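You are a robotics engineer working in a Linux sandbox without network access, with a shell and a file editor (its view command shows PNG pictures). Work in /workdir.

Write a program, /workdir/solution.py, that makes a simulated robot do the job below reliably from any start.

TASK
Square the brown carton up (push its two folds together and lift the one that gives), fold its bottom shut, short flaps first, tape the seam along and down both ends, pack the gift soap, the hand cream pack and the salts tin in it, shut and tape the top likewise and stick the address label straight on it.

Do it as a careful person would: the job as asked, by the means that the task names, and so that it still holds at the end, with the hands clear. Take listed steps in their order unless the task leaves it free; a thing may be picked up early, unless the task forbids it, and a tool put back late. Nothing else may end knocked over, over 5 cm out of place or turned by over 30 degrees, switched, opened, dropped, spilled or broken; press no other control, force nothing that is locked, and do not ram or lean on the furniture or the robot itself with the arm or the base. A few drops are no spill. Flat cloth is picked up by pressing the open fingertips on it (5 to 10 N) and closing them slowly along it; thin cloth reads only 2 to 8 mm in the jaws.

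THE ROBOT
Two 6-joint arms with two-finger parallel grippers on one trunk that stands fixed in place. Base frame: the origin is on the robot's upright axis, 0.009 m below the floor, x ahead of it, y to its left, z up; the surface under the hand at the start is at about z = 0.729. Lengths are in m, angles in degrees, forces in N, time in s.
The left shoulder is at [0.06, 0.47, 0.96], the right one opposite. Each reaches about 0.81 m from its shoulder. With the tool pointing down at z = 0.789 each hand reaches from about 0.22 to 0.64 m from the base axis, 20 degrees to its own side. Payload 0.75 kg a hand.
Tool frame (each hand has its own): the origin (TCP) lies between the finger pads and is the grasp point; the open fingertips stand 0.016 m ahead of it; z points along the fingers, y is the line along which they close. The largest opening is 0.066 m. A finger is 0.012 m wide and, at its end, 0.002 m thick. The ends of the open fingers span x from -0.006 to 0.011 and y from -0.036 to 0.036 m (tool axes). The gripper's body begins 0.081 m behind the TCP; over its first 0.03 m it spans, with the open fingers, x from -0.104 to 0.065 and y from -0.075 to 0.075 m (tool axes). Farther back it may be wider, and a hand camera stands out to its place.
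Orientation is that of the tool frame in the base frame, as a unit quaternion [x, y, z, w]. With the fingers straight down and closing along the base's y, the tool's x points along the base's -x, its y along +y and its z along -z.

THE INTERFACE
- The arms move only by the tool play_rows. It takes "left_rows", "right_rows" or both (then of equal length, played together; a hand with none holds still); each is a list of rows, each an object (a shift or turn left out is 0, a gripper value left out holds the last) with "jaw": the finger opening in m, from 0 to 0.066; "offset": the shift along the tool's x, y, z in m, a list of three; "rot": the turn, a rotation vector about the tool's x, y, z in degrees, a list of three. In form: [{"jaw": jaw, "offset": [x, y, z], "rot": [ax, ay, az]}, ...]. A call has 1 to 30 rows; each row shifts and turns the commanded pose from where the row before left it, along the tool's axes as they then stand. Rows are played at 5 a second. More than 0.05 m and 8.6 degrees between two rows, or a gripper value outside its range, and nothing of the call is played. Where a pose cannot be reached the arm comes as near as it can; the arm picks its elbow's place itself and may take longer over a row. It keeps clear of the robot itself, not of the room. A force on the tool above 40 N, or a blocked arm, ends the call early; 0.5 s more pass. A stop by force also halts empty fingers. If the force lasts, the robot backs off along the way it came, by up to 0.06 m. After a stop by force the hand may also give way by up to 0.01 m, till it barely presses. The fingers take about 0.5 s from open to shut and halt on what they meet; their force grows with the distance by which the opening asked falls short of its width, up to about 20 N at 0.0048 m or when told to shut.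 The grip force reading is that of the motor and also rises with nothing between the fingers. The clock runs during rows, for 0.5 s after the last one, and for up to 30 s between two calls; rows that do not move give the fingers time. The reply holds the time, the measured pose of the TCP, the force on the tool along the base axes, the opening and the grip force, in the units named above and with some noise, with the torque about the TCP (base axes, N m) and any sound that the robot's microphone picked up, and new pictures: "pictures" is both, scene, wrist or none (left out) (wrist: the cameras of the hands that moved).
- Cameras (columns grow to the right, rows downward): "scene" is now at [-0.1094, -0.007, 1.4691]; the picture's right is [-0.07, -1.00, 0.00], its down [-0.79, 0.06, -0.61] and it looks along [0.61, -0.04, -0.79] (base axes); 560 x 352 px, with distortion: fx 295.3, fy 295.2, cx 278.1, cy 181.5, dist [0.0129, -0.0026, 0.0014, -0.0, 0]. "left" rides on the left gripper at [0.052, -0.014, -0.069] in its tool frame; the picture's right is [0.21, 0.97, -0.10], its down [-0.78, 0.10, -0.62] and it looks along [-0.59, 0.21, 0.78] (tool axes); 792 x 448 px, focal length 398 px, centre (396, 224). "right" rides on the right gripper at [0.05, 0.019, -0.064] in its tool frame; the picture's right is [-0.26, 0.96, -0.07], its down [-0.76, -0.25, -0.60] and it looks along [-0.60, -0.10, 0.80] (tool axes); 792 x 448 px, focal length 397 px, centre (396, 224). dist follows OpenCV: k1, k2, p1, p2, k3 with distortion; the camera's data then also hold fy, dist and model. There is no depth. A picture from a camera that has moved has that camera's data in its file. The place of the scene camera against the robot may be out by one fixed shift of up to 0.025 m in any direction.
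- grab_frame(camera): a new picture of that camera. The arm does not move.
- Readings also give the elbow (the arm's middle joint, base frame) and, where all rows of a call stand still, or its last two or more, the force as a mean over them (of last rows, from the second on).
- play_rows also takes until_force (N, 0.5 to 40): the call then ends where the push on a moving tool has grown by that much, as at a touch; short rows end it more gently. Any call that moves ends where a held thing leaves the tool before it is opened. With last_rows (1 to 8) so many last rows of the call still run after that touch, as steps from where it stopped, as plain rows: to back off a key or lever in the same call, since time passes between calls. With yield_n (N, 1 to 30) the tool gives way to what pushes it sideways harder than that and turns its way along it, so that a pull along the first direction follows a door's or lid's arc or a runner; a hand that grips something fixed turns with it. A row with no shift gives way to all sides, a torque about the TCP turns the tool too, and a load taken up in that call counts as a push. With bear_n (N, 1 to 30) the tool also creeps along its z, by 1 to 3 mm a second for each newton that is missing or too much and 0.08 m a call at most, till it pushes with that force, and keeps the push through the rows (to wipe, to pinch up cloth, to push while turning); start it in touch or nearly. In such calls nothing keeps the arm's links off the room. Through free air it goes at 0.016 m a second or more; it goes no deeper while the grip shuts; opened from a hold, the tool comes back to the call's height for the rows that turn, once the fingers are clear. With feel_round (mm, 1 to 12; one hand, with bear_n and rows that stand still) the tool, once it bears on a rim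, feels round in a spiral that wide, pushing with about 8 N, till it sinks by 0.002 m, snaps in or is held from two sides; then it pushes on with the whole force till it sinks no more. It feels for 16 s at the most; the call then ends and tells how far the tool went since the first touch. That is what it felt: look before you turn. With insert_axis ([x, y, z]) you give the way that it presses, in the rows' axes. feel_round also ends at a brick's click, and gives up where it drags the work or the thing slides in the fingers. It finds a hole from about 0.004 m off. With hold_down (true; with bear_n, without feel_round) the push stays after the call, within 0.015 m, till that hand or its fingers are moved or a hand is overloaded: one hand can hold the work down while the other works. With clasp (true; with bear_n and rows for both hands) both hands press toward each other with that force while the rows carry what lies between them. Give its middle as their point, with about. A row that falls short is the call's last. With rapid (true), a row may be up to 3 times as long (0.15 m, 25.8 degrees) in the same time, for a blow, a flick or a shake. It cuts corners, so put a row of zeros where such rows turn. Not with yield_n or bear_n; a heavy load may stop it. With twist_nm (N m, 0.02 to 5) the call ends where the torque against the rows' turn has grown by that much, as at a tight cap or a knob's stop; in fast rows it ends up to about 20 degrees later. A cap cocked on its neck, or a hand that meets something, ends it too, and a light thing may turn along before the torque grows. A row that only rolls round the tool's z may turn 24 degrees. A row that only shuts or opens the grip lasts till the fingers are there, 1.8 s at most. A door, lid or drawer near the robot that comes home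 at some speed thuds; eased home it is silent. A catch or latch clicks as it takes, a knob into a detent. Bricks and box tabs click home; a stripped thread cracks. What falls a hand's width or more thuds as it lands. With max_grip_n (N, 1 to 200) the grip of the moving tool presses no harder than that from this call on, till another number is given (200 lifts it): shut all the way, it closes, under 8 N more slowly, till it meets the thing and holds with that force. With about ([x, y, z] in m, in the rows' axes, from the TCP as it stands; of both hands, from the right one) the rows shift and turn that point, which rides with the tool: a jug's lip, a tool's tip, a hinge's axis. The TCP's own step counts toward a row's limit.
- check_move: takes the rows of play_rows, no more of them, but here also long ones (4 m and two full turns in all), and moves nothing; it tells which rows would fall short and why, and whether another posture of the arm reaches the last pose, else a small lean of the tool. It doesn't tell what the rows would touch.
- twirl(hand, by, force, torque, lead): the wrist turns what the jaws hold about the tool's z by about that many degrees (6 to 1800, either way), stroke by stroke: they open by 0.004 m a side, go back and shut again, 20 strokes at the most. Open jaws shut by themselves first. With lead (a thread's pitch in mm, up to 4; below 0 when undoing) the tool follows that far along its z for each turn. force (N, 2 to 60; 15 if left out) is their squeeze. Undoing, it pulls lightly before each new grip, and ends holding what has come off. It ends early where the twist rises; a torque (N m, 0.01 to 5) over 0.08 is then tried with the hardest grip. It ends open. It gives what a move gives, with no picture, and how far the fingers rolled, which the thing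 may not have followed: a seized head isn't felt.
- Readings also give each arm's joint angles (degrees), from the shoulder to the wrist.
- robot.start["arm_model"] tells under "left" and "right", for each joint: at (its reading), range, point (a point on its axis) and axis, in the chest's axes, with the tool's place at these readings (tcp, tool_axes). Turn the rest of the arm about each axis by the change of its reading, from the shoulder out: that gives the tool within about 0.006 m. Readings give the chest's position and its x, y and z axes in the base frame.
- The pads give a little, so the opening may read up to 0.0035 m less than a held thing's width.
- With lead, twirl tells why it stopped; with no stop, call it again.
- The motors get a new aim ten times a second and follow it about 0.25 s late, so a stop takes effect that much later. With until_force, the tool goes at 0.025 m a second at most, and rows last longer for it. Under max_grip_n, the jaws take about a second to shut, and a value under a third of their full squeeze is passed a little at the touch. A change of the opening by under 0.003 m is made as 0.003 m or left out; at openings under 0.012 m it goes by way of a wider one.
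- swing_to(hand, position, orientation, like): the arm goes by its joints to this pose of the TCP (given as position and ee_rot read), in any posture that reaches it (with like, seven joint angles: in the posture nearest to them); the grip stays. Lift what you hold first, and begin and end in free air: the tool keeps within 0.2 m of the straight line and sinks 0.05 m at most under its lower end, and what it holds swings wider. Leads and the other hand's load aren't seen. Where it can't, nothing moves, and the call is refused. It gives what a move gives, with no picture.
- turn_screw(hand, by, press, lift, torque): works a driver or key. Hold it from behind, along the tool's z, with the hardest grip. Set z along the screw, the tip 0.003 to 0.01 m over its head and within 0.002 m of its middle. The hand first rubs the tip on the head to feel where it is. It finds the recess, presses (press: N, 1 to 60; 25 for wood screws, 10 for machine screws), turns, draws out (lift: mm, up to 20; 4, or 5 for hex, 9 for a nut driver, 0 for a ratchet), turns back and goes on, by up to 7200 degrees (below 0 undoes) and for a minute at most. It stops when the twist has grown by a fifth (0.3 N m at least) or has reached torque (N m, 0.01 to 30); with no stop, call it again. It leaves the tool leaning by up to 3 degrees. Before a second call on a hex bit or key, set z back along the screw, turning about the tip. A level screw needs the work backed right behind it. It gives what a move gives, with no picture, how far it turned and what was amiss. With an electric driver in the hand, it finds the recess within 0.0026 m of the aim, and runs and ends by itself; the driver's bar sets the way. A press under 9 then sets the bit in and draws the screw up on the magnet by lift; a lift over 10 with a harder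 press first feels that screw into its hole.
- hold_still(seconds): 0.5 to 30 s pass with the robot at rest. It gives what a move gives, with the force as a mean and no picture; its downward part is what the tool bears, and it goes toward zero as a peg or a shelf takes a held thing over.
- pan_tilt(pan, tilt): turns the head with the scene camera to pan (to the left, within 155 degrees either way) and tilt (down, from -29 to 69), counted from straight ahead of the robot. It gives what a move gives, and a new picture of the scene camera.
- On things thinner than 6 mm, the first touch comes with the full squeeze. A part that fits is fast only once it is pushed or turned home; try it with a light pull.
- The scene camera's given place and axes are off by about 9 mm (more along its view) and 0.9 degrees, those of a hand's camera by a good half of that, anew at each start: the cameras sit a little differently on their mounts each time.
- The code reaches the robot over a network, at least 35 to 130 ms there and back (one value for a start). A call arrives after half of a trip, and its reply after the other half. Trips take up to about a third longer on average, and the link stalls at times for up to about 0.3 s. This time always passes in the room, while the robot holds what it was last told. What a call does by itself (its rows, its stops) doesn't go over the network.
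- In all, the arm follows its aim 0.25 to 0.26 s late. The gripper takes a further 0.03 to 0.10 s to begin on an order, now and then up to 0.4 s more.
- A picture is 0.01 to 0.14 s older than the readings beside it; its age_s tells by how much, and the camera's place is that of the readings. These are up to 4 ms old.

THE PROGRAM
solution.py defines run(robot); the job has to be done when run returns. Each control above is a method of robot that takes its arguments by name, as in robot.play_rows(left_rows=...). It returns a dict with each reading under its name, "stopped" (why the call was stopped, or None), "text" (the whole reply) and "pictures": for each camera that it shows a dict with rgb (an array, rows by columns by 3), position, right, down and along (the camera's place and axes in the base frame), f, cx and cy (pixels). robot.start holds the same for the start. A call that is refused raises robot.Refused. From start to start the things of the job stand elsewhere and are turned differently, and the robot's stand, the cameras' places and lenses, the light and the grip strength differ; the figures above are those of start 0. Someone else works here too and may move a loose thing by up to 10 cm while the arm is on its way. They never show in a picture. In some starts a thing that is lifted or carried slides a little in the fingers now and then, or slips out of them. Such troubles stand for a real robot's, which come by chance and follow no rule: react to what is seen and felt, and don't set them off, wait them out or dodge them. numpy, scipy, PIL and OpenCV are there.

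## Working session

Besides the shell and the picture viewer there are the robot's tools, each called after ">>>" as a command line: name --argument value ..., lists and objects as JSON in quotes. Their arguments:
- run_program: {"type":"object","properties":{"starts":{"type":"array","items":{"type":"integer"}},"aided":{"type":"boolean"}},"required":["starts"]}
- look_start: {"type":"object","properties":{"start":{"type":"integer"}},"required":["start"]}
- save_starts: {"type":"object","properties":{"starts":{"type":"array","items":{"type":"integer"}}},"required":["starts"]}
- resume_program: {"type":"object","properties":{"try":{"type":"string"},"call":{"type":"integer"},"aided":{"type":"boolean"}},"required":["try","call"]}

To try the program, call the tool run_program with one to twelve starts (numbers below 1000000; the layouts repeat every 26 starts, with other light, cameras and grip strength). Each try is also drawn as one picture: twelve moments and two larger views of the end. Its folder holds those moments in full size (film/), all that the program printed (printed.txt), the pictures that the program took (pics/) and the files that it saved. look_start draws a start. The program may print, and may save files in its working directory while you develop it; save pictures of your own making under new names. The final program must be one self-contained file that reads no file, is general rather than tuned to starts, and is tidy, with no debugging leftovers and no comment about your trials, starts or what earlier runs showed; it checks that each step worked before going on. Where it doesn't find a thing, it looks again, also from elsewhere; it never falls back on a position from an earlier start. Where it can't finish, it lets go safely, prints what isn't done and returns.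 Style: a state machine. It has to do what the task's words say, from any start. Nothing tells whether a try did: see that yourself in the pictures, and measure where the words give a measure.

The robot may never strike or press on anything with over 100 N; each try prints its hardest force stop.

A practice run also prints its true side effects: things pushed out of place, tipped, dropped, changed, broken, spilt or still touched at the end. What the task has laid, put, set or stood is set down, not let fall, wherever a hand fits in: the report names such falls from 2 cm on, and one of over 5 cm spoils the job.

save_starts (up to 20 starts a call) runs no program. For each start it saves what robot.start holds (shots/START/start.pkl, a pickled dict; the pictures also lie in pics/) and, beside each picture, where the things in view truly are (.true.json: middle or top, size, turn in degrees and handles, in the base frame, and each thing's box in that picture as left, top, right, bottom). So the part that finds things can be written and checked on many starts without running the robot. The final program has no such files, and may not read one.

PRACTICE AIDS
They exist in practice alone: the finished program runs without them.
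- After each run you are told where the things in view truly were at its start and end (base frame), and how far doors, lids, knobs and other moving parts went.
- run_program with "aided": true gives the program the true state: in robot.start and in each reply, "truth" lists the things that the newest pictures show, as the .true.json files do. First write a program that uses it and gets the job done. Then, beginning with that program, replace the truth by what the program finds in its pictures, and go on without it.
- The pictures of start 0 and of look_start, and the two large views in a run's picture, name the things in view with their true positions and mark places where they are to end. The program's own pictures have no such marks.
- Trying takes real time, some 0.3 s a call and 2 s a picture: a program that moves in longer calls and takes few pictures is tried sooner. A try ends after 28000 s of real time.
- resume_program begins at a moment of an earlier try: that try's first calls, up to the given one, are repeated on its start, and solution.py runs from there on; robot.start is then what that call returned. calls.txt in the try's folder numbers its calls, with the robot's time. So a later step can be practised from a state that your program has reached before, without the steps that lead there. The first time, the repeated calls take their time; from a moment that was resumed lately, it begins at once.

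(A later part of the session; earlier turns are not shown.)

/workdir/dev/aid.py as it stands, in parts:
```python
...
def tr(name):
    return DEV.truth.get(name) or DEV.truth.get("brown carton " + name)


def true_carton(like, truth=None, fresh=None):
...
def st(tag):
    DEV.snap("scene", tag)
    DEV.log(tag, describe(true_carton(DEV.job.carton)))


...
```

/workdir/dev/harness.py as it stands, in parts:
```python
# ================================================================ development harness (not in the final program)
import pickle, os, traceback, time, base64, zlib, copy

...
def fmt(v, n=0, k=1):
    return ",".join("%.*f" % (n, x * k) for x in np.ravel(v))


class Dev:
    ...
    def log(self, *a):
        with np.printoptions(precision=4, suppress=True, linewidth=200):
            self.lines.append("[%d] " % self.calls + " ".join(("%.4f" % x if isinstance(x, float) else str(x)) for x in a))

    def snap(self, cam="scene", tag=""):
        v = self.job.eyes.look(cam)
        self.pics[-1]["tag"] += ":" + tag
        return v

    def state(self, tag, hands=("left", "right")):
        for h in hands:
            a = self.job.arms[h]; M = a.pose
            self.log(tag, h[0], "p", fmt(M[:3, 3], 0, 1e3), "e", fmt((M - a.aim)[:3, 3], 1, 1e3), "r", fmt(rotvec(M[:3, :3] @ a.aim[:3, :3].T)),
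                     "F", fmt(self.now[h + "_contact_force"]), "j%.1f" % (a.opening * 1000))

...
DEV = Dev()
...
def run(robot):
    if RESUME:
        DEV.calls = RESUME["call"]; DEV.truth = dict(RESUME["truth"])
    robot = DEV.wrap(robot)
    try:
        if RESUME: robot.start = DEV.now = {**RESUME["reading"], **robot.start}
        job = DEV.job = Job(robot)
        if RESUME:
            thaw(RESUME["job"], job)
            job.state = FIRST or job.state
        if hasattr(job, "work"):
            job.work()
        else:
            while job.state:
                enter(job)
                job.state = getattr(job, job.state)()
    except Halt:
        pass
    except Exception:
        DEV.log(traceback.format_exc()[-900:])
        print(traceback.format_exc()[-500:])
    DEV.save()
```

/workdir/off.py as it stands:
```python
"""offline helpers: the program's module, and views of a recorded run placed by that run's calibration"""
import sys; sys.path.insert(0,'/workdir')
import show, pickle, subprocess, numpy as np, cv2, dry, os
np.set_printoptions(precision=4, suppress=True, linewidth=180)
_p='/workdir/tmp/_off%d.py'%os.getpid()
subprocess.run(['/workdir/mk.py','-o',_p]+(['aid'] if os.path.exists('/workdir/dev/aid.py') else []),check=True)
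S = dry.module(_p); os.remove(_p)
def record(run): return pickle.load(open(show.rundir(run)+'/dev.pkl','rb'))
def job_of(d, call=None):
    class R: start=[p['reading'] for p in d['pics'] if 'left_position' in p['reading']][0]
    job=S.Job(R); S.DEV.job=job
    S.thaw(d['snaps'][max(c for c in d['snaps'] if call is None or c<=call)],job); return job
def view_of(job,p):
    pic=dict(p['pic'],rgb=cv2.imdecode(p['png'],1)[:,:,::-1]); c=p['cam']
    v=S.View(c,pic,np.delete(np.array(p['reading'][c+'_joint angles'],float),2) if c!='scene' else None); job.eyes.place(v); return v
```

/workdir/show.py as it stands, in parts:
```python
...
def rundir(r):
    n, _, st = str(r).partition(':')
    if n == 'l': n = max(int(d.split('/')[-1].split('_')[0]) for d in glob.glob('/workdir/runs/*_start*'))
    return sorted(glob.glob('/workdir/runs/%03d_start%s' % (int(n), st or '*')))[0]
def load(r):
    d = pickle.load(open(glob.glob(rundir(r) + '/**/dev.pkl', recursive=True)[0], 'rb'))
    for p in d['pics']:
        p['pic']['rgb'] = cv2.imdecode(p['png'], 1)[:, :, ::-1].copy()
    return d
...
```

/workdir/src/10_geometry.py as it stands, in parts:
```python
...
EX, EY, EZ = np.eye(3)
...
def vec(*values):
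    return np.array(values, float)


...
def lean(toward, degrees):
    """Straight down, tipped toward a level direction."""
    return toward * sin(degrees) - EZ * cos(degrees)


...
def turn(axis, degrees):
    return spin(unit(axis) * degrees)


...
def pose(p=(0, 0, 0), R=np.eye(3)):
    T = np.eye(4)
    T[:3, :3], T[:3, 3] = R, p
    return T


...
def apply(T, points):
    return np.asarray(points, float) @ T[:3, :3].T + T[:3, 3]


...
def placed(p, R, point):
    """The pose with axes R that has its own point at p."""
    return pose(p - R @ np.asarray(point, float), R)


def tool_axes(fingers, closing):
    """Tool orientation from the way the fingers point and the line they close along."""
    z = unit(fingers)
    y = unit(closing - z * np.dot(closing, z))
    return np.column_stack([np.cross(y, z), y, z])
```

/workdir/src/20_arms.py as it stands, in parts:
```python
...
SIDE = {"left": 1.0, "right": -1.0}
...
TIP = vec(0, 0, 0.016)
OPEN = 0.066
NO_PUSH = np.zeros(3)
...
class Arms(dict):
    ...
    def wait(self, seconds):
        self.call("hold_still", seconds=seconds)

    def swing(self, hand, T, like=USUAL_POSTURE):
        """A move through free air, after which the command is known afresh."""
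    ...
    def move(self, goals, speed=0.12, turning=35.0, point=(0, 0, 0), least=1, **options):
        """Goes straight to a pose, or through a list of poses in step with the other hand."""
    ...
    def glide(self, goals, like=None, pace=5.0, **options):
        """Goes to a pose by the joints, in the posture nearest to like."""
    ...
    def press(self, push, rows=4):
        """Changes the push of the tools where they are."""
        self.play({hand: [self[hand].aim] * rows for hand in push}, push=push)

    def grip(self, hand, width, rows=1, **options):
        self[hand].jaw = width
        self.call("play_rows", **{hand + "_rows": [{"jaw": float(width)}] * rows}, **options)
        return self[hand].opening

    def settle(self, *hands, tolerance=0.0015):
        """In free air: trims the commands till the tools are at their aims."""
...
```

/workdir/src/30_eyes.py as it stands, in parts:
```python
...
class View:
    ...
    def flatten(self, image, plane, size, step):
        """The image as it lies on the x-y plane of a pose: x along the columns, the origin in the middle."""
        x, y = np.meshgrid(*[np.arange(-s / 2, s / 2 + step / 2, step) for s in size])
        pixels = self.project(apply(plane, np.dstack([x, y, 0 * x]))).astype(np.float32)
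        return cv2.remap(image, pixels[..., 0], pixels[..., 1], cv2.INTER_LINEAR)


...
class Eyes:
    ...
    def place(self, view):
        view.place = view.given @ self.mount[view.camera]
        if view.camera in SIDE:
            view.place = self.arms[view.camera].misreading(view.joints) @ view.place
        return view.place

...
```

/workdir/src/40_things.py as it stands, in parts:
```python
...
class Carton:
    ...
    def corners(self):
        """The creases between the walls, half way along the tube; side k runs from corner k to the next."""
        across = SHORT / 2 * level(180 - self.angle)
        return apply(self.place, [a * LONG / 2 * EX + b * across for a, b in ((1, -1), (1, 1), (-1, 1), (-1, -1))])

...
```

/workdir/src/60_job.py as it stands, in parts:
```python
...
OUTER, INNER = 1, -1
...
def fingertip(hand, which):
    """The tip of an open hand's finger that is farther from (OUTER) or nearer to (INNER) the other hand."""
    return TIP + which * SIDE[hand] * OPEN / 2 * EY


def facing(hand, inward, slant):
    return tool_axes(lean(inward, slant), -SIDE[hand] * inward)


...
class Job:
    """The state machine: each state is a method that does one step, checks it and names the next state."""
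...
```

```bash
cd /workdir && ./lg l:10 150; ./lg l:22 150 | grep -v " [lr] p "
```

```text
[0] == calibrate t=0
[66] ba 5824 940 [0.2073 0.3772 0.7223] [ 77 174 224 415 230 224 315 173 148 170 164 238 243 228 505 274 290 286 308 121]
[66] cal 0.0,0.3,-0.3,1.9,-1.8,-2.1,1.5,-5.2,0.7,0.1,0.0,0.0,-0.1,-0.1 -0.0,0.1,-0.2,-2.0,1.3,-4.2,0.6,-0.0,-2.4,0.7,0.0,-0.0,-0.2,0.1
[66] scene 63 2.1,-5.9,-25.1,1.2,-0.0,0.6 [0.591  1.1199 1.6633]
[67] == make_room t=71
[71] seen at 448,-50,731 yaw 77 tilt 0 a=2.0 FLNR 0,0,-0,0
[71] gaps 0.0377 0.0031 0.0203
[76] == square_up t=103
[80] seen at 455,-35,731 yaw 76 tilt 0 a=2.0 FLNR 0,0,-0,0
[83] settle l p 503,158,754 e 0.9,0.4,-0.7 r -0,-0,0 F -5,1,4 j0.0
[83] settle r p 415,-197,771 e -0.5,0.2,0.0 r 0,-0,0 F 2,2,5 j66.1
[84] floor 0.0001 0.0008
[88] pushed at 456,-31,731 yaw 77 tilt 0 a=2.0 FLNR 0,0,-0,0
[88]  l p 499,149,740 e -1.4,-2.2,-0.7 r -0,1,-0 F -6,19,7 j0.0
[88]  r p 416,-191,755 e -0.9,-0.3,-0.6 r 0,0,-0 F -9,-19,6 j66.1
[90] a4 at 456,-32,734 yaw 76 tilt 1 a=2.0 FLNR 0,0,-0,0
[90]  r p 415,-191,760 e -1.7,-0.8,-6.0 r -0,1,-1 F 3,-10,-10 j66.1
[92] a10 at 456,-32,742 yaw 76 tilt 3 a=2.0 FLNR 0,0,-0,0
[92]  r p 416,-191,776 e -1.6,-1.5,-5.6 r 0,1,-1 F -4,-12,-9 j66.1
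[94] a20 at 458,-31,754 yaw 77 tilt 7 a=2.0 FLNR 0,0,-0,0
[94]  r p 418,-189,801 e -0.3,-3.2,-4.0 r 0,0,-1 F -3,-8,-9 j66.1
[96] a30 at 459,-29,764 yaw 77 tilt 11 a=2.0 FLNR 0,0,-0,0
[96]  r p 421,-186,821 e 1.6,-5.8,-5.2 r -0,1,-1 F -1,-7,-8 j66.1
[98] a45 at 464,-28,779 yaw 77 tilt 15 a=2.0 FLNR 0,0,-0,0
[98]  r p 428,-180,848 e 4.9,-13.9,-4.3 r -1,1,-1 F -2,-10,-6 j66.1
[100] a60 at 470,-24,791 yaw 78 tilt 19 a=2.0 FLNR 0,0,-0,0
[100]  r p 439,-170,868 e 11.8,-22.0,-0.1 r -1,0,-2 F -14,-22,3 j66.1
[102] a75 at 478,-22,800 yaw 80 tilt 22 a=2.0 FLNR 0,0,-0,0
[102]  r p 455,-164,876 e 23.1,-36.6,1.9 r -1,0,-3 F -15,-27,5 j66.1
[104] a85 at 490,-21,806 yaw 81 tilt 22 a=2.0 FLNR 0,0,-0,0
[104]  r p 469,-162,880 e 33.7,-47.9,5.1 r -2,-0,-4 F -15,-34,7 j66.1
[105] STOPPED stopped in row 2 (right hand): the force on the tool passed its limit at 40 N (the readings are from after the stop); the commanded pose
[105] (most recent call last):
  File "solution.py", line 922, in run
    job.state = getattr(job, job.state)()
                ~~~~~~~~~~~~~~~~~~~~~~~^^
  File "solution.py", line 688, in square_up
    arms.move({"left": left(angle, 0, left_up, left_slant), "right": right(angle, out, up, slant)}, speed=0.04,
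    ~~~~~~~~~^^^^^^^^^^^^^^^^^^^^^^^^^^^^^^^^^^^^^^^^^^^^^^^^^^^^^^^^^^^^^^^^^^^^^^^^^^^^^^^^^^^^^^^^^^^^^^^^^^
              push={"left": -push * along, "right": push * along})
              ^^^^^^^^^^^^^^^^^^^^^^^^^^^^^^^^^^^^^^^^^^^^^^^^^^^^
  File "solution.py", line 308, in move
    self.play(paths, **options)
    ~~~~~~~~~^^^^^^^^^^^^^^^^^^
  File "solution.py", line 293, in play
    raise Trouble(stop)
<run_path>.Trouble: stopped in row 2 (right hand): the force on the tool passed its limit at 40 N (the readings are from after the stop); the commande

[0] == calibrate t=0
[66] ba 6882 1196 [0.187  0.3436 0.6321] [202 259 373 413 447 382 422 239 165 246 167 219 286 325 462 271 255 315 253 207]
[66] cal 0.7,0.2,-0.4,-1.5,-0.6,1.3,-1.9,-2.0,8.8,-0.3,-0.3,-0.2,-0.0,-0.4 -0.5,-0.6,-0.5,1.0,0.7,3.2,1.2,-0.0,1.5,0.2,-0.1,-0.0,0.1,0.4
[66] scene 61 2.4,-11.7,-6.2,1.7,0.5,0.8 [0.4176 0.7015 1.1967]
[67] == make_room t=72
[71] seen at 466,-30,723 yaw 97 tilt 0 a=2.0 FLNR 0,0,-0,0
[71] gaps 0.0466 0.0325 0
[71] == square_up t=92
[75] seen at 466,-30,723 yaw 97 tilt 0 a=2.0 FLNR 0,0,-0,0
[81] floor -0.0005 0.0002
[85] pushed at 467,-37,719 yaw 98 tilt 0 a=2.0 FLNR 0,0,-0,0
[87] a4 at 466,-38,719 yaw 98 tilt 0 a=2.0 FLNR 0,0,-0,0
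[89] a10 at 465,-37,726 yaw 97 tilt 2 a=2.0 FLNR 0,0,-0,0
[91] a20 at 466,-37,737 yaw 97 tilt 6 a=2.0 FLNR 0,0,-0,0
[93] a30 at 468,-37,747 yaw 97 tilt 9 a=2.0 FLNR 0,0,-0,0
[95] a45 at 473,-40,760 yaw 98 tilt 13 a=2.0 FLNR 0,0,-0,0
[97] a60 at 482,-41,774 yaw 98 tilt 17 a=2.0 FLNR 0,0,-0,0
[99] a75 at 490,-44,783 yaw 99 tilt 20 a=2.0 FLNR 0,0,-0,0
[101] a85 at 496,-43,789 yaw 101 tilt 22 a=2.0 FLNR -1,0,-0,0
[102] STOPPED stopped in row 3 (right hand): the arm was blocked (hand on something outside); the commanded pose is now the measured one
[102] Traceback (most recent call last):
  File "solution.py", line 922, in run
    job.state = getattr(job, job.state)()
                ~~~~~~~~~~~~~~~~~~~~~~~^^
  File "solution.py", line 688, in square_up
    arms.move({"left": left(angle, 0, left_up, left_slant), "right": right(angle, out, up, slant)}, speed=0.04,
    ~~~~~~~~~^^^^^^^^^^^^^^^^^^^^^^^^^^^^^^^^^^^^^^^^^^^^^^^^^^^^^^^^^^^^^^^^^^^^^^^^^^^^^^^^^^^^^^^^^^^^^^^^^^
              push={"left": -push * along, "right": push * along})
              ^^^^^^^^^^^^^^^^^^^^^^^^^^^^^^^^^^^^^^^^^^^^^^^^^^^^
  File "solution.py", line 308, in move
    self.play(paths, **options)
    ~~~~~~~~~^^^^^^^^^^^^^^^^^^
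  File "solution.py", line 293, in play
    raise Trouble(stop)
<run_path>.Trouble: stopped in row 3 (right hand): the arm was blocked (hand on something outside); the commanded pose is now the measured one
```

```bash
cd /workdir
sed -i 's/print(traceback.format_exc()\[-500:\])/print("ERR")/; s/DEV.log(traceback.format_exc()\[-900:\])/DEV.log("TROUBLE", " ".join("%s:%d" % (f.name, f.lineno) for f in traceback.extract_tb(sys.exc_info()[2])[1:]), repr(sys.exc_info()[1]))/; s/^import pickle, os/import sys, pickle, os/' dev/harness.py
cat > dev/x.py <<'E'
def x(self):
    arms = self.arms; floor = {"left": -0.0005, "right": 0.0002}
    def geom():
        C = true_carton(self.carton); c = C.corners(); return vec(*c[0, :2], self.table), vec(*c[2, :2], self.table), C.place[:3, 0]
    for hl, hr in ((3.2, 9), (1.5, 9), (1.5, 11), (5, 7), (3.2, 9)):
        DEV.snap(); L, R, u = geom()
        left = lambda out, up: placed(L + (out + 0.002) * u + (up - 0.001 + floor["left"]) * EZ, facing("left", -u, 25), TIP)
        right = lambda out, up: placed(R - out * u + (up + floor["right"]) * EZ, facing("right", u, 22), fingertip("right", OUTER))
        arms.move({"left": left(0.008, hl / 1e3), "right": right(0.006, hr / 1e3)}, least=4, push={h: NO_PUSH for h in SIDE})
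        arms.move({"left": left(0.0, hl / 1e3), "right": right(0.0, hr / 1e3)}, speed=0.01)
        arms.press({"left": -8 * u, "right": 8 * u}, rows=6)
        DEV.log("heights", hl, hr, fmt([(arms["left"].pose - left(0, 0))[2, 3], (arms["right"].pose - right(0, 0))[2, 3]], 1, 1e3))
        arms.move({"right": right(0, hr / 1e3 + 0.012)}, speed=0.015)
        out = []
        for F in (8, 11, 14, 17, 20, 23, 26):
            arms.press({"left": -F * u, "right": F * u}, rows=3)
            a = tr("left wall")["now"]; out.append("%d:%.1f/%.1f" % (F, a, (arms["left"].pose - arms["right"].pose)[:3, 3] @ u * 1e3))
            if a > 4: break
        DEV.log(*out); DEV.state("")
        if a > 4 and hl != 3.2: break
        arms.press({h: NO_PUSH for h in SIDE})
        arms.move({"left": left(0.008, hl / 1e3), "right": right(0.006, hr / 1e3)}, least=4); DEV.st("rest")
        if tr("left wall")["now"] > 2.4: break
Job.x = x
E
./mk.py -r 48:22 81 -f x --dry aid x
```

```text
resume runs/048_start22 81
dry: 156 calls x
```

>>> resume_program --try "runs/048_start22" --call 81 --aided true

```text
start 22: the program ran to its end; ended at 119 s after 12 calls; force stops 0; side effects: parcel right is still touched; parcel left is still touched; picture: runs/049_start22/film.png
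truly, at the start (base frame, m): brown carton middle [0.456, 0.044, 0.714], turned -83.0 degrees; gift soap middle [0.354, 0.282, 0.734], turned -12.0 degrees; brown carton inside top [0.412, 0.039, 0.791], turned -83.0 degrees; hand cream pack middle [0.42, 0.352, 0.734], turned 159.0 degrees; salts tin middle [0.426, 0.411, 0.741], turned -12.0 degrees; address label middle [0.484, -0.452, 0.796], turned -85.0 degrees; brown carton back bottom flap middle [0.387, -0.116, 0.723], turned to 0.0 degrees (shut 90.0, open 0.0); brown carton front bottom flap middle [0.368, 0.033, 0.714], turned to 0.0 degrees (shut 90.0, open 0.0); brown carton left bottom flap middle [0.367, 0.068, 0.721], turned to 0.0 degrees (shut 90.0, open 0.0); carton leaflet middle [0.68, 0.347, 0.845], turned -87.0 degrees; order tray middle [0.41, 0.34, 0.718], turned -27.0 degrees; brown carton back wall middle [0.476, -0.104, 0.723], turned to 178.0 degrees (shut 90.0, open 0.0); brown carton left wall middle [0.452, 0.079, 0.721], turned to 2.0 degrees (shut 90.0, open 0.0); brown carton back top flap middle [0.564, -0.093, 0.723], turned to 0.0 degrees (shut 90.0, open 0.0); brown carton front top flap middle [0.544, 0.056, 0.714], turned to 0.0 degrees (shut 90.0, open 0.0); red tape gun middle [0.465, -0.308, 0.749], turned 5.0 degrees
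truly, at the end (base frame, m): brown carton middle [0.457, 0.04, 0.716], turned -83.0 degrees; gift soap middle [0.354, 0.282, 0.734], turned -12.0 degrees; brown carton inside top [0.413, 0.036, 0.793], turned -83.0 degrees; hand cream pack middle [0.42, 0.352, 0.734], turned 159.0 degrees; salts tin middle [0.426, 0.411, 0.741], turned -12.0 degrees; address label middle [0.484, -0.452, 0.796], turned -85.0 degrees; brown carton left wall middle [0.453, 0.075, 0.722], turned to 2.0 degrees (shut 90.0, open 0.0); brown carton back wall middle [0.475, -0.108, 0.727], turned to 178.0 degrees (shut 90.0, open 0.0); brown carton left bottom flap middle [0.369, 0.065, 0.722], turned to 0.0 degrees (shut 90.0, open 0.0); brown carton back bottom flap middle [0.387, -0.119, 0.727], turned to 0.0 degrees (shut 90.0, open 0.0); brown carton left top flap middle [0.537, 0.086, 0.722], turned to 0.0 degrees (shut 90.0, open 0.0); brown carton back top flap middle [0.563, -0.098, 0.727], turned to 0.0 degrees (shut 90.0, open 0.0); brown carton front bottom flap middle [0.369, 0.03, 0.716], turned to 0.1 degrees (shut 90.0, open 0.0); red tape gun middle [0.463, -0.341, 0.749], turned 4.0 degrees; brown carton front top flap middle [0.545, 0.051, 0.716], turned to 0.0 degrees (shut 90.0, open 0.0); order tray middle [0.41, 0.34, 0.718], turned -27.0 degrees
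truly, parts that move: brown carton back bottom flap turns from 90 (shut) to 0 (open) degrees: 0 at the start, 0 to 0 on the way, 0 at the end; brown carton front bottom flap turns from 90 (shut) to 0 (open) degrees: 0 at the start, 0 to 0.1 on the way, 0.1 at the end; brown carton left bottom flap turns from 90 (shut) to 0 (open) degrees: 0 at the start, 0 to 0 on the way, 0 at the end; brown carton back wall turns from 90 (shut) to 0 (open) degrees: 178 at the start, 178 to 178 on the way, 178 at the end; brown carton left wall turns from 90 (shut) to 0 (open) degrees: 2 at the start, 2 to 2 on the way, 2 at the end; brown carton back top flap turns from 90 (shut) to 0 (open) degrees: 0 at the start, 0 to 0 on the way, 0 at the end; brown carton front top flap turns from 90 (shut) to 0 (open) degrees: 0 at the start, 0 to 0 on the way, 0 at the end; brown carton left top flap turns from 90 (shut) to 0 (open) degrees: 0 at the start, 0 to 0 on the way, 0 at the end
ERR
```

```bash
cd /workdir && ./lg
```

```text
[81] == x t=104
[85] heights 3.2000 9 4.4,0.5
[93] STOPPED stopped in row 3 (right hand): the arm was blocked; the commanded pose is now the measured one
[93] TROUBLE x:1020 press:321 play:293 Trouble('stopped in row 3 (right hand): the arm was blocked; the commanded pose is now the measured one')
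```

```bash
cd /workdir && cat > trk.py <<'E'
#!/usr/bin/env python3
"""trk.py RUN name [mm]: when a thing moved"""
import sys,pickle,show,numpy as np
d=pickle.load(open(show.rundir(sys.argv[1])+'/dev.pkl','rb')); last={}; tol=float(sys.argv[3]) if len(sys.argv)>3 else 3
for r in d['rec']:
    for t in r['reply'].get('truth') or []:
        if any(t['name'].endswith(n) for n in sys.argv[2].split(',')):
            p=np.array(t['centre']); n=t['name']
            if n in last and np.linalg.norm(p-last[n][0])>tol/1e3: print('c%d-%d'%(last[n][1],r['call']),r['state'],n.split()[-1],np.round((p-last[n][0])*1e3),t.get('yaw'),t.get('tilt'),end='; '); last[n][0]=p
            last.setdefault(n,[p,0])[1]=r['call']
print()
E
chmod +x trk.py; ./trk.py 48:22 gun,soap,tray; ./trk.py 48:10 gun,soap,tray; python3 - <<'E'
from off import *
d=record('49')
for c in range(82,94):
    j=job_of(d,c)
    print(c,*[(S.fmt(S.apply(a.pose,p)-j.table*S.EZ,1,1e3),S.fmt(S.apply(a.aim,p)-j.table*S.EZ,1,1e3),S.fmt(a.joints)) for a,p in((j.arms['left'],S.TIP),(j.arms['right'],S.fingertip('right',1)))])
E
./show.py 48:22 -l | tail -c 700; ./show.py 48:22 29 30 32 38 -s 0.7
```

```text
c76-77 square_up gun [0. 0. 4.] 4.0 9; c77-78 square_up gun [ 0. -3.  0.] 4.0 9; c78-79 square_up gun [ -3. -22.  -4.] -1.0 0; c80-81 square_up gun [ 1. -1.  5.] 2.0 9; c87-88 square_up gun [ 0. -6. -5.] 3.0 0; 
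c102-103 square_up soap [5. 2. 0.] -3.0 0; c104-105 square_up soap [4. 3. 0.] -2.0 0; 
82 ('439.9,163.5,-0.5', '440.6,162.3,-2.0', '35,43,93,17,37,29') ('489.7,-221.6,0.2', '490.5,-220.5,-2.7', '25,45,86,29,45,-3')
83 ('439.4,163.7,0.0', '440.4,163.5,1.7', '31,41,101,43,29,1') ('486.1,-223.3,1.2', '490.8,-219.2,9.2', '25,45,86,29,47,-3')
84 ('442.4,157.2,1.1', '441.5,155.5,1.7', '31,42,100,42,29,3') ('487.1,-223.0,1.3', '490.0,-213.2,9.2', '25,45,86,29,47,-1')
85 ('437.4,145.5,3.0', '441.5,155.5,1.7', '32,42,99,43,29,4') ('486.3,-219.9,0.8', '490.0,-213.2,9.2', '25,45,86,29,47,-1')
86 ('437.9,147.6,3.4', '441.5,155.5,1.7', '32,42,99,43,30,4') ('484.4,-217.9,5.9', '490.0,-213.2,21.2', '25,45,86,29,48,-1')
87 ('438.0,147.7,3.4', '441.5,155.5,1.7', '32,42,99,43,30,4') ('484.3,-217.9,5.9', '490.0,-213.2,21.2', '25,45,86,29,48,-1')
88 ('437.9,147.6,3.4', '441.5,155.5,1.7', '32,42,99,43,30,4') ('483.5,-217.7,6.6', '490.0,-213.2,21.2', '25,45,86,29,48,-0')
89 ('438.1,147.8,3.2', '441.5,155.5,1.7', '32,42,99,43,30,4') ('480.7,-217.9,6.3', '490.0,-213.2,21.2', '25,45,86,29,48,-0')
90 ('439.5,148.1,3.0', '441.5,155.5,1.7', '32,42,99,43,30,3') ('480.7,-217.8,6.4', '490.0,-213.2,21.2', '25,45,86,29,48,-0')
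91 ('440.6,148.9,3.0', '441.5,155.5,1.7', '32,42,99,43,30,2') ('480.8,-217.3,6.3', '490.0,-213.2,21.2', '25,45,86,29,48,-1')
92 ('440.6,148.9,3.0', '441.5,155.5,1.7', '32,42,99,43,30,3') ('481.5,-217.5,6.4', '490.0,-213.2,21.2', '25,45,86,29,48,-1')
93 ('441.4,148.9,3.2', '441.5,155.5,1.7', '32,42,99,43,30,3') ('481.0,-217.6,6.8', '490.0,-213.2,21.2', '25,45,86,29,48,-1')
 28 left calibrate; 13 31 left calibrate; 14 34 left calibrate; 15 38 right calibrate; 16 41 right calibrate; 17 44 right calibrate; 18 47 right calibrate; 19 50 right calibrate; 20 53 right calibrate; 21 56 right calibrate; 22 59 right calibrate; 23 62 right calibrate; 24 65 right calibrate; 25 67 scene calibrate:; 26 69 left make_room; 27 70 right make_room; 28 71 scene make_room; 29 73 left square_up; 30 74 right square_up; 31 75 scene square_up; 32 85 scene square_up:pushed; 33 87 scene square_up:a4; 34 89 scene square_up:a10; 35 91 scene square_up:a20; 36 93 scene square_up:a30; 37 95 scene square_up:a45; 38 97 scene square_up:a60; 39 99 scene square_up:a75; 40 101 scene square_up:a85; 
```

View /workdir/tmp/a.png

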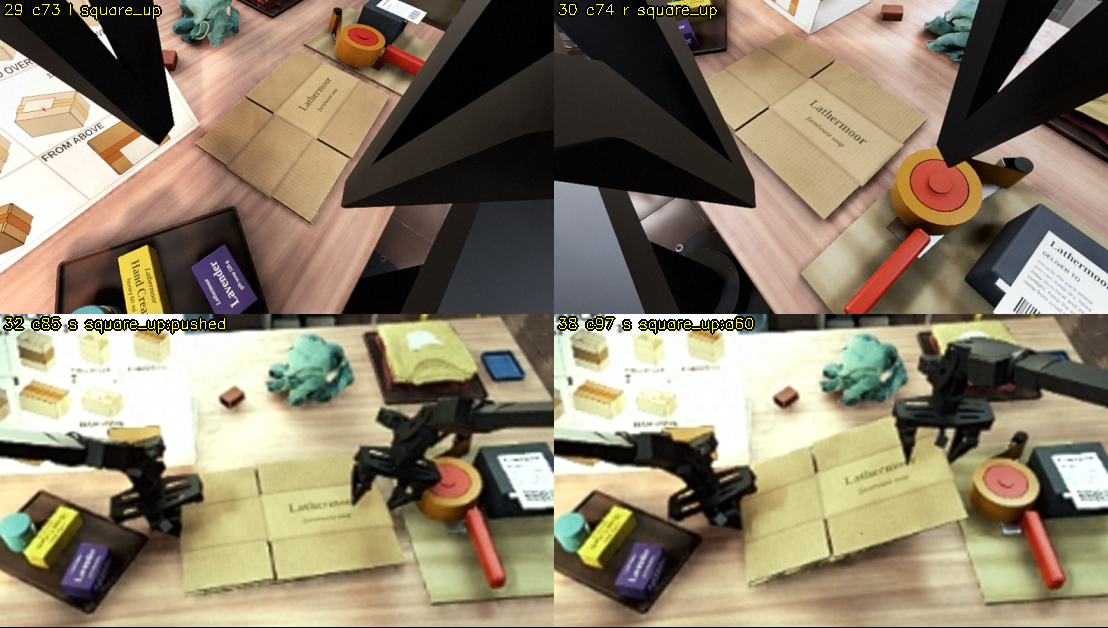

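```bash
cd /workdir && cat > dev/x.py <<'E'
def x(self):
    arms = self.arms
    arms.swing("left", pose((0.36, 0.16, 0.98), tool_axes(lean(-EY, 50), np.cross(EZ, -EY))))
    cam = (arms["left"].pose @ self.eyes.on_tool["left"])[:3, 3]
    ims = []
    for roll, jaw in ((0, OPEN), (90, OPEN), (90, 0.0)):
        p = vec(cam[0], cam[1] - 0.36, cam[2] - 0.085)
        arms.glide({"right": pose(p, turn(EZ, roll) @ tool_axes(-EZ, EY))}, jaws={"right": jaw}); arms.wait(1)
        v = DEV.snap("left"); T = arms["right"].pose
        plane = T @ pose((0, 0, -0.085), np.column_stack([EY, EZ, EX] if roll else [EX, EZ, -EY]))
        g = (255 * (v.rgb / 255.0) ** 0.5).astype(np.uint8)
        im = v.flatten(g, plane, (0.24, 0.23), 0.0005)[:, :, ::-1].copy()
        for k in range(-12, 13, 2):
            cv2.line(im, (240 + 20 * k, 0), (240 + 20 * k, 460), (0, 255, 0) if k else (0, 0, 255), 1); cv2.putText(im, str(k), (240 + 20 * k, 12), 0, 0.4, (0, 0, 255), 1)
        for k in range(-20, 4, 2):
            cv2.line(im, (0, 400 + 20 * k), (480, 400 + 20 * k), (0, 255, 0) if k else (0, 0, 255), 1); cv2.putText(im, str(k), (0, 400 + 20 * k), 0, 0.4, (0, 0, 255), 1)
        ims.append(im)
    cv2.imwrite("grip.png", np.hstack(ims))
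Job.x = x
E
./mk.py -r 48:22 67 -f x --dry aid x
```

```text
resume runs/048_start22 67
dry: 77 calls x
```

>>> resume_program --try "runs/048_start22" --call 67

```text
start 22: the program ran to its end; ended at 107 s after 10 calls; force stops 0; side effects: none; picture: runs/050_start22/film.png
truly, at the start (base frame, m): brown carton middle [0.456, 0.044, 0.714], turned -83.0 degrees; gift soap middle [0.354, 0.282, 0.734], turned -12.0 degrees; brown carton inside top [0.412, 0.039, 0.791], turned -83.0 degrees; hand cream pack middle [0.42, 0.352, 0.734], turned 159.0 degrees; salts tin middle [0.426, 0.411, 0.741], turned -12.0 degrees; address label middle [0.484, -0.452, 0.796], turned -85.0 degrees; brown carton back bottom flap middle [0.387, -0.116, 0.723], turned to 0.0 degrees (shut 90.0, open 0.0); brown carton front bottom flap middle [0.368, 0.033, 0.714], turned to 0.0 degrees (shut 90.0, open 0.0); brown carton left bottom flap middle [0.367, 0.068, 0.721], turned to 0.0 degrees (shut 90.0, open 0.0); carton leaflet middle [0.68, 0.347, 0.845], turned -87.0 degrees; order tray middle [0.41, 0.34, 0.718], turned -27.0 degrees; brown carton back wall middle [0.476, -0.104, 0.723], turned to 178.0 degrees (shut 90.0, open 0.0); brown carton left wall middle [0.452, 0.079, 0.721], turned to 2.0 degrees (shut 90.0, open 0.0); brown carton back top flap middle [0.564, -0.093, 0.723], turned to 0.0 degrees (shut 90.0, open 0.0); brown carton front top flap middle [0.544, 0.056, 0.714], turned to 0.0 degrees (shut 90.0, open 0.0); red tape gun middle [0.465, -0.308, 0.749], turned 5.0 degrees
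truly, at the end (base frame, m): gift soap middle [0.354, 0.282, 0.734], turned -12.0 degrees; brown carton inside top [0.412, 0.039, 0.791], turned -83.0 degrees; hand cream pack middle [0.42, 0.352, 0.734], turned 159.0 degrees; salts tin middle [0.426, 0.411, 0.741], turned -12.0 degrees; address label middle [0.484, -0.452, 0.796], turned -85.0 degrees; brown carton back bottom flap middle [0.387, -0.116, 0.723], turned to 0.0 degrees (shut 90.0, open 0.0); brown carton back wall middle [0.476, -0.104, 0.723], turned to 178.0 degrees (shut 90.0, open 0.0); brown carton front bottom flap middle [0.368, 0.033, 0.714], turned to 0.0 degrees (shut 90.0, open 0.0); brown carton left bottom flap middle [0.367, 0.068, 0.721], turned to 0.0 degrees (shut 90.0, open 0.0); red tape gun middle [0.465, -0.308, 0.749], turned 5.0 degrees; brown carton back top flap middle [0.564, -0.093, 0.723], turned to 0.0 degrees (shut 90.0, open 0.0); brown carton left wall middle [0.452, 0.079, 0.721], turned to 2.0 degrees (shut 90.0, open 0.0); brown carton left top flap middle [0.536, 0.09, 0.721], turned to 0.0 degrees (shut 90.0, open 0.0); order tray middle [0.41, 0.34, 0.718], turned -27.0 degrees; brown carton front top flap middle [0.544, 0.056, 0.714], turned to 0.0 degrees (shut 90.0, open 0.0); tape board middle [0.473, -0.383, 0.716], turned -85.0 degrees
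truly, parts that move: brown carton back bottom flap turns from 90 (shut) to 0 (open) degrees: 0 at the start, 0 to 0 on the way, 0 at the end; brown carton front bottom flap turns from 90 (shut) to 0 (open) degrees: 0 at the start, 0 to 0 on the way, 0 at the end; brown carton left bottom flap turns from 90 (shut) to 0 (open) degrees: 0 at the start, 0 to 0 on the way, 0 at the end; brown carton back wall turns from 90 (shut) to 0 (open) degrees: 178 at the start, 178 to 178 on the way, 178 at the end; brown carton left wall turns from 90 (shut) to 0 (open) degrees: 2 at the start, 2 to 2 on the way, 2 at the end; brown carton back top flap turns from 90 (shut) to 0 (open) degrees: 0 at the start, 0 to 0 on the way, 0 at the end; brown carton front top flap turns from 90 (shut) to 0 (open) degrees: 0 at the start, 0 to 0 on the way, 0 at the end; brown carton left top flap turns from 90 (shut) to 0 (open) degrees: 0 at the start, 0 to 0 on the way, 0 at the end
```

View /workdir/runs/050_start22/grip.png

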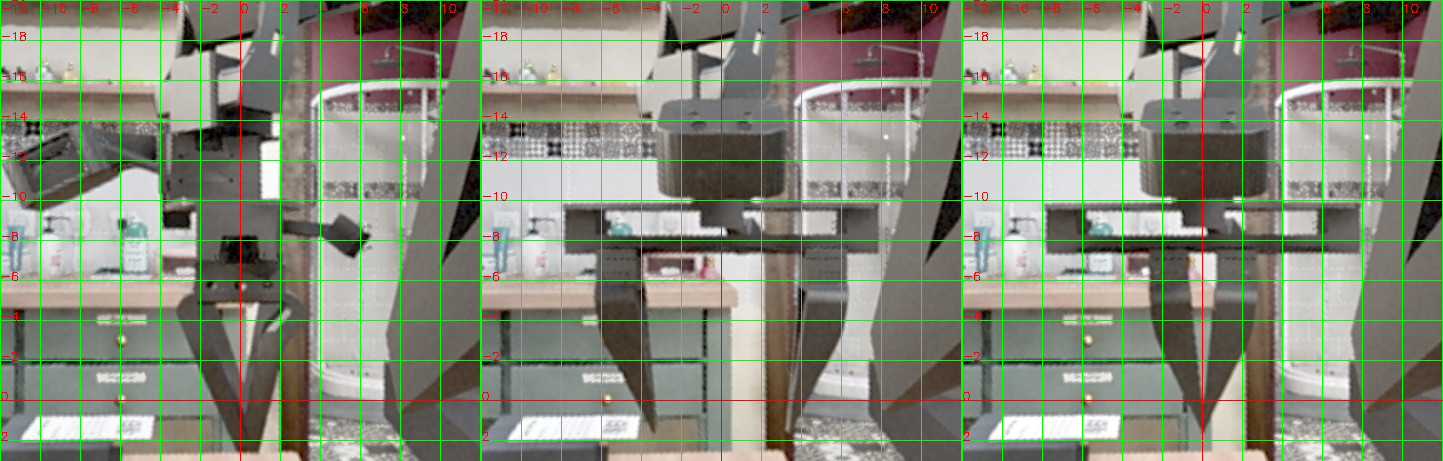

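```bash
cd /workdir
cat > dev/x.py <<'E'
def x(self):
    arms = self.arms; floor = {"left": -0.0005, "right": 0.0002}
    def geom():
        C = true_carton(self.carton); c = C.corners(); return vec(*c[0, :2], self.table), vec(*c[2, :2], self.table), C.place[:3, 0]
    for k, (hl, hr) in enumerate(((1.5, 11), (1.5, 9), (3.2, 9))):
        DEV.snap(); L, R, u = geom()
        left = lambda out, up: placed(L + out * u + (up + floor["left"]) * EZ, facing("left", -u, 16), fingertip("left", OUTER))
        right = lambda out, up: placed(R - out * u + (up + floor["right"]) * EZ, facing("right", u, 14), fingertip("right", OUTER))
        if k == 0: arms.glide({"left": left(0.006, 0.08), "right": right(0.006, 0.1)}); arms.move({"left": left(0.006, 0.02), "right": right(0.006, 0.02)}, speed=0.06)
        arms.move({"left": left(0.006, hl / 1e3), "right": right(0.006, hr / 1e3)}, least=4, push={h: NO_PUSH for h in SIDE}); arms.settle("left", "right", tolerance=0.001)
        H = lambda: fmt([apply(arms[h].pose, fingertip(h, OUTER))[2] - self.table - floor[h] for h in SIDE], 1, 1e3)
        h0 = H()
        arms.move({"left": left(0.0, hl / 1e3), "right": right(0.0, hr / 1e3)}, speed=0.01); h1 = H()
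        arms.press({"left": -6 * u, "right": 6 * u}, rows=6)
        DEV.log("heights", hl, hr, h0, h1, H())
        arms.move({"right": right(0, hr / 1e3 + 0.014)}, speed=0.015)
        out = [H()]
        for F in (8, 11, 14, 17, 20, 22):
            arms.press({"left": -F * u, "right": F * u}, rows=3)
            a = tr("left wall")["now"]; out.append("%d:%.1f/%.1f" % (F, a, (arms["left"].pose - arms["right"].pose)[:3, 3] @ u * 1e3))
            if a > 4: break
        DEV.log(*out); DEV.state(""); DEV.snap("left"); DEV.snap("right")
        if a > 4: break
        arms.move({"right": right(0, hr / 1e3)}, speed=0.015)
        arms.press({h: NO_PUSH for h in SIDE})
        arms.move({"left": left(0.008, 0.012), "right": right(0.006, 0.018)}, least=4); DEV.st("rest")
Job.x = x
E
./mk.py -r 48:22 75 -f x --dry aid x
```

```text
resume runs/048_start22 75
dry: 128 calls x
```

>>> resume_program --try "runs/048_start22" --call 75 --aided true

```text
start 22: the program ran to its end; ended at 112 s after 14 calls; force stops 0; side effects: parcel is still touched; parcel back is still touched; picture: runs/051_start22/film.png
truly, at the start (base frame, m): brown carton middle [0.456, 0.044, 0.714], turned -83.0 degrees; gift soap middle [0.354, 0.282, 0.734], turned -12.0 degrees; brown carton inside top [0.412, 0.039, 0.791], turned -83.0 degrees; hand cream pack middle [0.42, 0.352, 0.734], turned 159.0 degrees; salts tin middle [0.426, 0.411, 0.741], turned -12.0 degrees; address label middle [0.484, -0.452, 0.796], turned -85.0 degrees; brown carton back bottom flap middle [0.387, -0.116, 0.723], turned to 0.0 degrees (shut 90.0, open 0.0); brown carton front bottom flap middle [0.368, 0.033, 0.714], turned to 0.0 degrees (shut 90.0, open 0.0); brown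 carton left bottom flap middle [0.367, 0.068, 0.721], turned to 0.0 degrees (shut 90.0, open 0.0); carton leaflet middle [0.68, 0.347, 0.845], turned -87.0 degrees; order tray middle [0.41, 0.34, 0.718], turned -27.0 degrees; brown carton back wall middle [0.476, -0.104, 0.723], turned to 178.0 degrees (shut 90.0, open 0.0); brown carton left wall middle [0.452, 0.079, 0.721], turned to 2.0 degrees (shut 90.0, open 0.0); brown carton back top flap middle [0.564, -0.093, 0.723], turned to 0.0 degrees (shut 90.0, open 0.0); brown carton front top flap middle [0.544, 0.056, 0.714], turned to 0.0 degrees (shut 90.0, open 0.0); red tape gun middle [0.465, -0.308, 0.749], turned 5.0 degrees
truly, at the end (base frame, m): brown carton middle [0.457, 0.042, 0.714], turned -83.0 degrees; gift soap middle [0.354, 0.282, 0.734], turned -12.0 degrees; brown carton inside top [0.413, 0.037, 0.791], turned -83.0 degrees; hand cream pack middle [0.42, 0.352, 0.734], turned 159.0 degrees; salts tin middle [0.426, 0.411, 0.741], turned -12.0 degrees; address label middle [0.484, -0.452, 0.796], turned -85.0 degrees; brown carton left wall middle [0.453, 0.077, 0.725], turned to 5.2 degrees (shut 90.0, open 0.0); brown carton back wall middle [0.476, -0.106, 0.732], turned to 174.8 degrees (shut 90.0, open 0.0); brown carton left bottom flap middle [0.368, 0.067, 0.725], turned to 0.0 degrees (shut 90.0, open 0.0); brown carton right bottom flap middle [0.396, -0.152, 0.721], turned to -0.0 degrees (shut 90.0, open 0.0); brown carton left top flap middle [0.537, 0.088, 0.725], turned to 0.0 degrees (shut 90.0, open 0.0); brown carton back bottom flap middle [0.387, -0.117, 0.732], turned to 0.0 degrees (shut 90.0, open 0.0); brown carton front bottom flap middle [0.369, 0.031, 0.714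], turned to 0.0 degrees (shut 90.0, open 0.0); brown carton back top flap middle [0.564, -0.095, 0.732], turned to 0.0 degrees (shut 90.0, open 0.0); red tape gun middle [0.463, -0.321, 0.749], turned 2.0 degrees; tape board middle [0.473, -0.383, 0.716], turned -85.0 degrees
truly, parts that move: brown carton back bottom flap turns from 90 (shut) to 0 (open) degrees: 0 at the start, 0 to 0 on the way, 0 at the end; brown carton front bottom flap turns from 90 (shut) to 0 (open) degrees: 0 at the start, 0 to 0 on the way, 0 at the end; brown carton left bottom flap turns from 90 (shut) to 0 (open) degrees: 0 at the start, 0 to 0 on the way, 0 at the end; brown carton back wall turns from 90 (shut) to 0 (open) degrees: 178 at the start, 174.8 to 178 on the way, 174.8 at the end; brown carton left wall turns from 90 (shut) to 0 (open) degrees: 2 at the start, 2 to 5.2 on the way, 5.2 at the end; brown carton back top flap turns from 90 (shut) to 0 (open) degrees: 0 at the start, 0 to 0 on the way, 0 at the end; brown carton front top flap turns from 90 (shut) to 0 (open) degrees: 0 at the start, 0 to 0 on the way, 0 at the end; brown carton right bottom flap turns from 90 (shut) to 0 (open) degrees: -0 at the start, -0 to -0 on the way, -0 at the end
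```

```bash
cd /workdir && ./lg
```

```text
[75] == x t=93
[82] settle l p 444,134,742 e -0.8,1.3,-0.4 r 0,0,0 F -0,1,5 j66.0
[82] settle r p 487,-193,750 e -0.1,-1.8,-0.9 r -0,-0,-0 F -4,-1,4 j65.6
[84] heights 1.5000 11 1.2,10.2 1.6,9.3 1.4,9.5
[87] 1.6,15.9 8:2.0/313.3 11:5.0/313.0
[87]  l p 444,123,743 e -1.5,-3.7,0.6 r -0,-0,-0 F -6,14,6 j66.0
[87]  r p 483,-188,758 e -3.1,-2.5,-7.5 r -0,1,-1 F 11,-4,-9 j66.0
```

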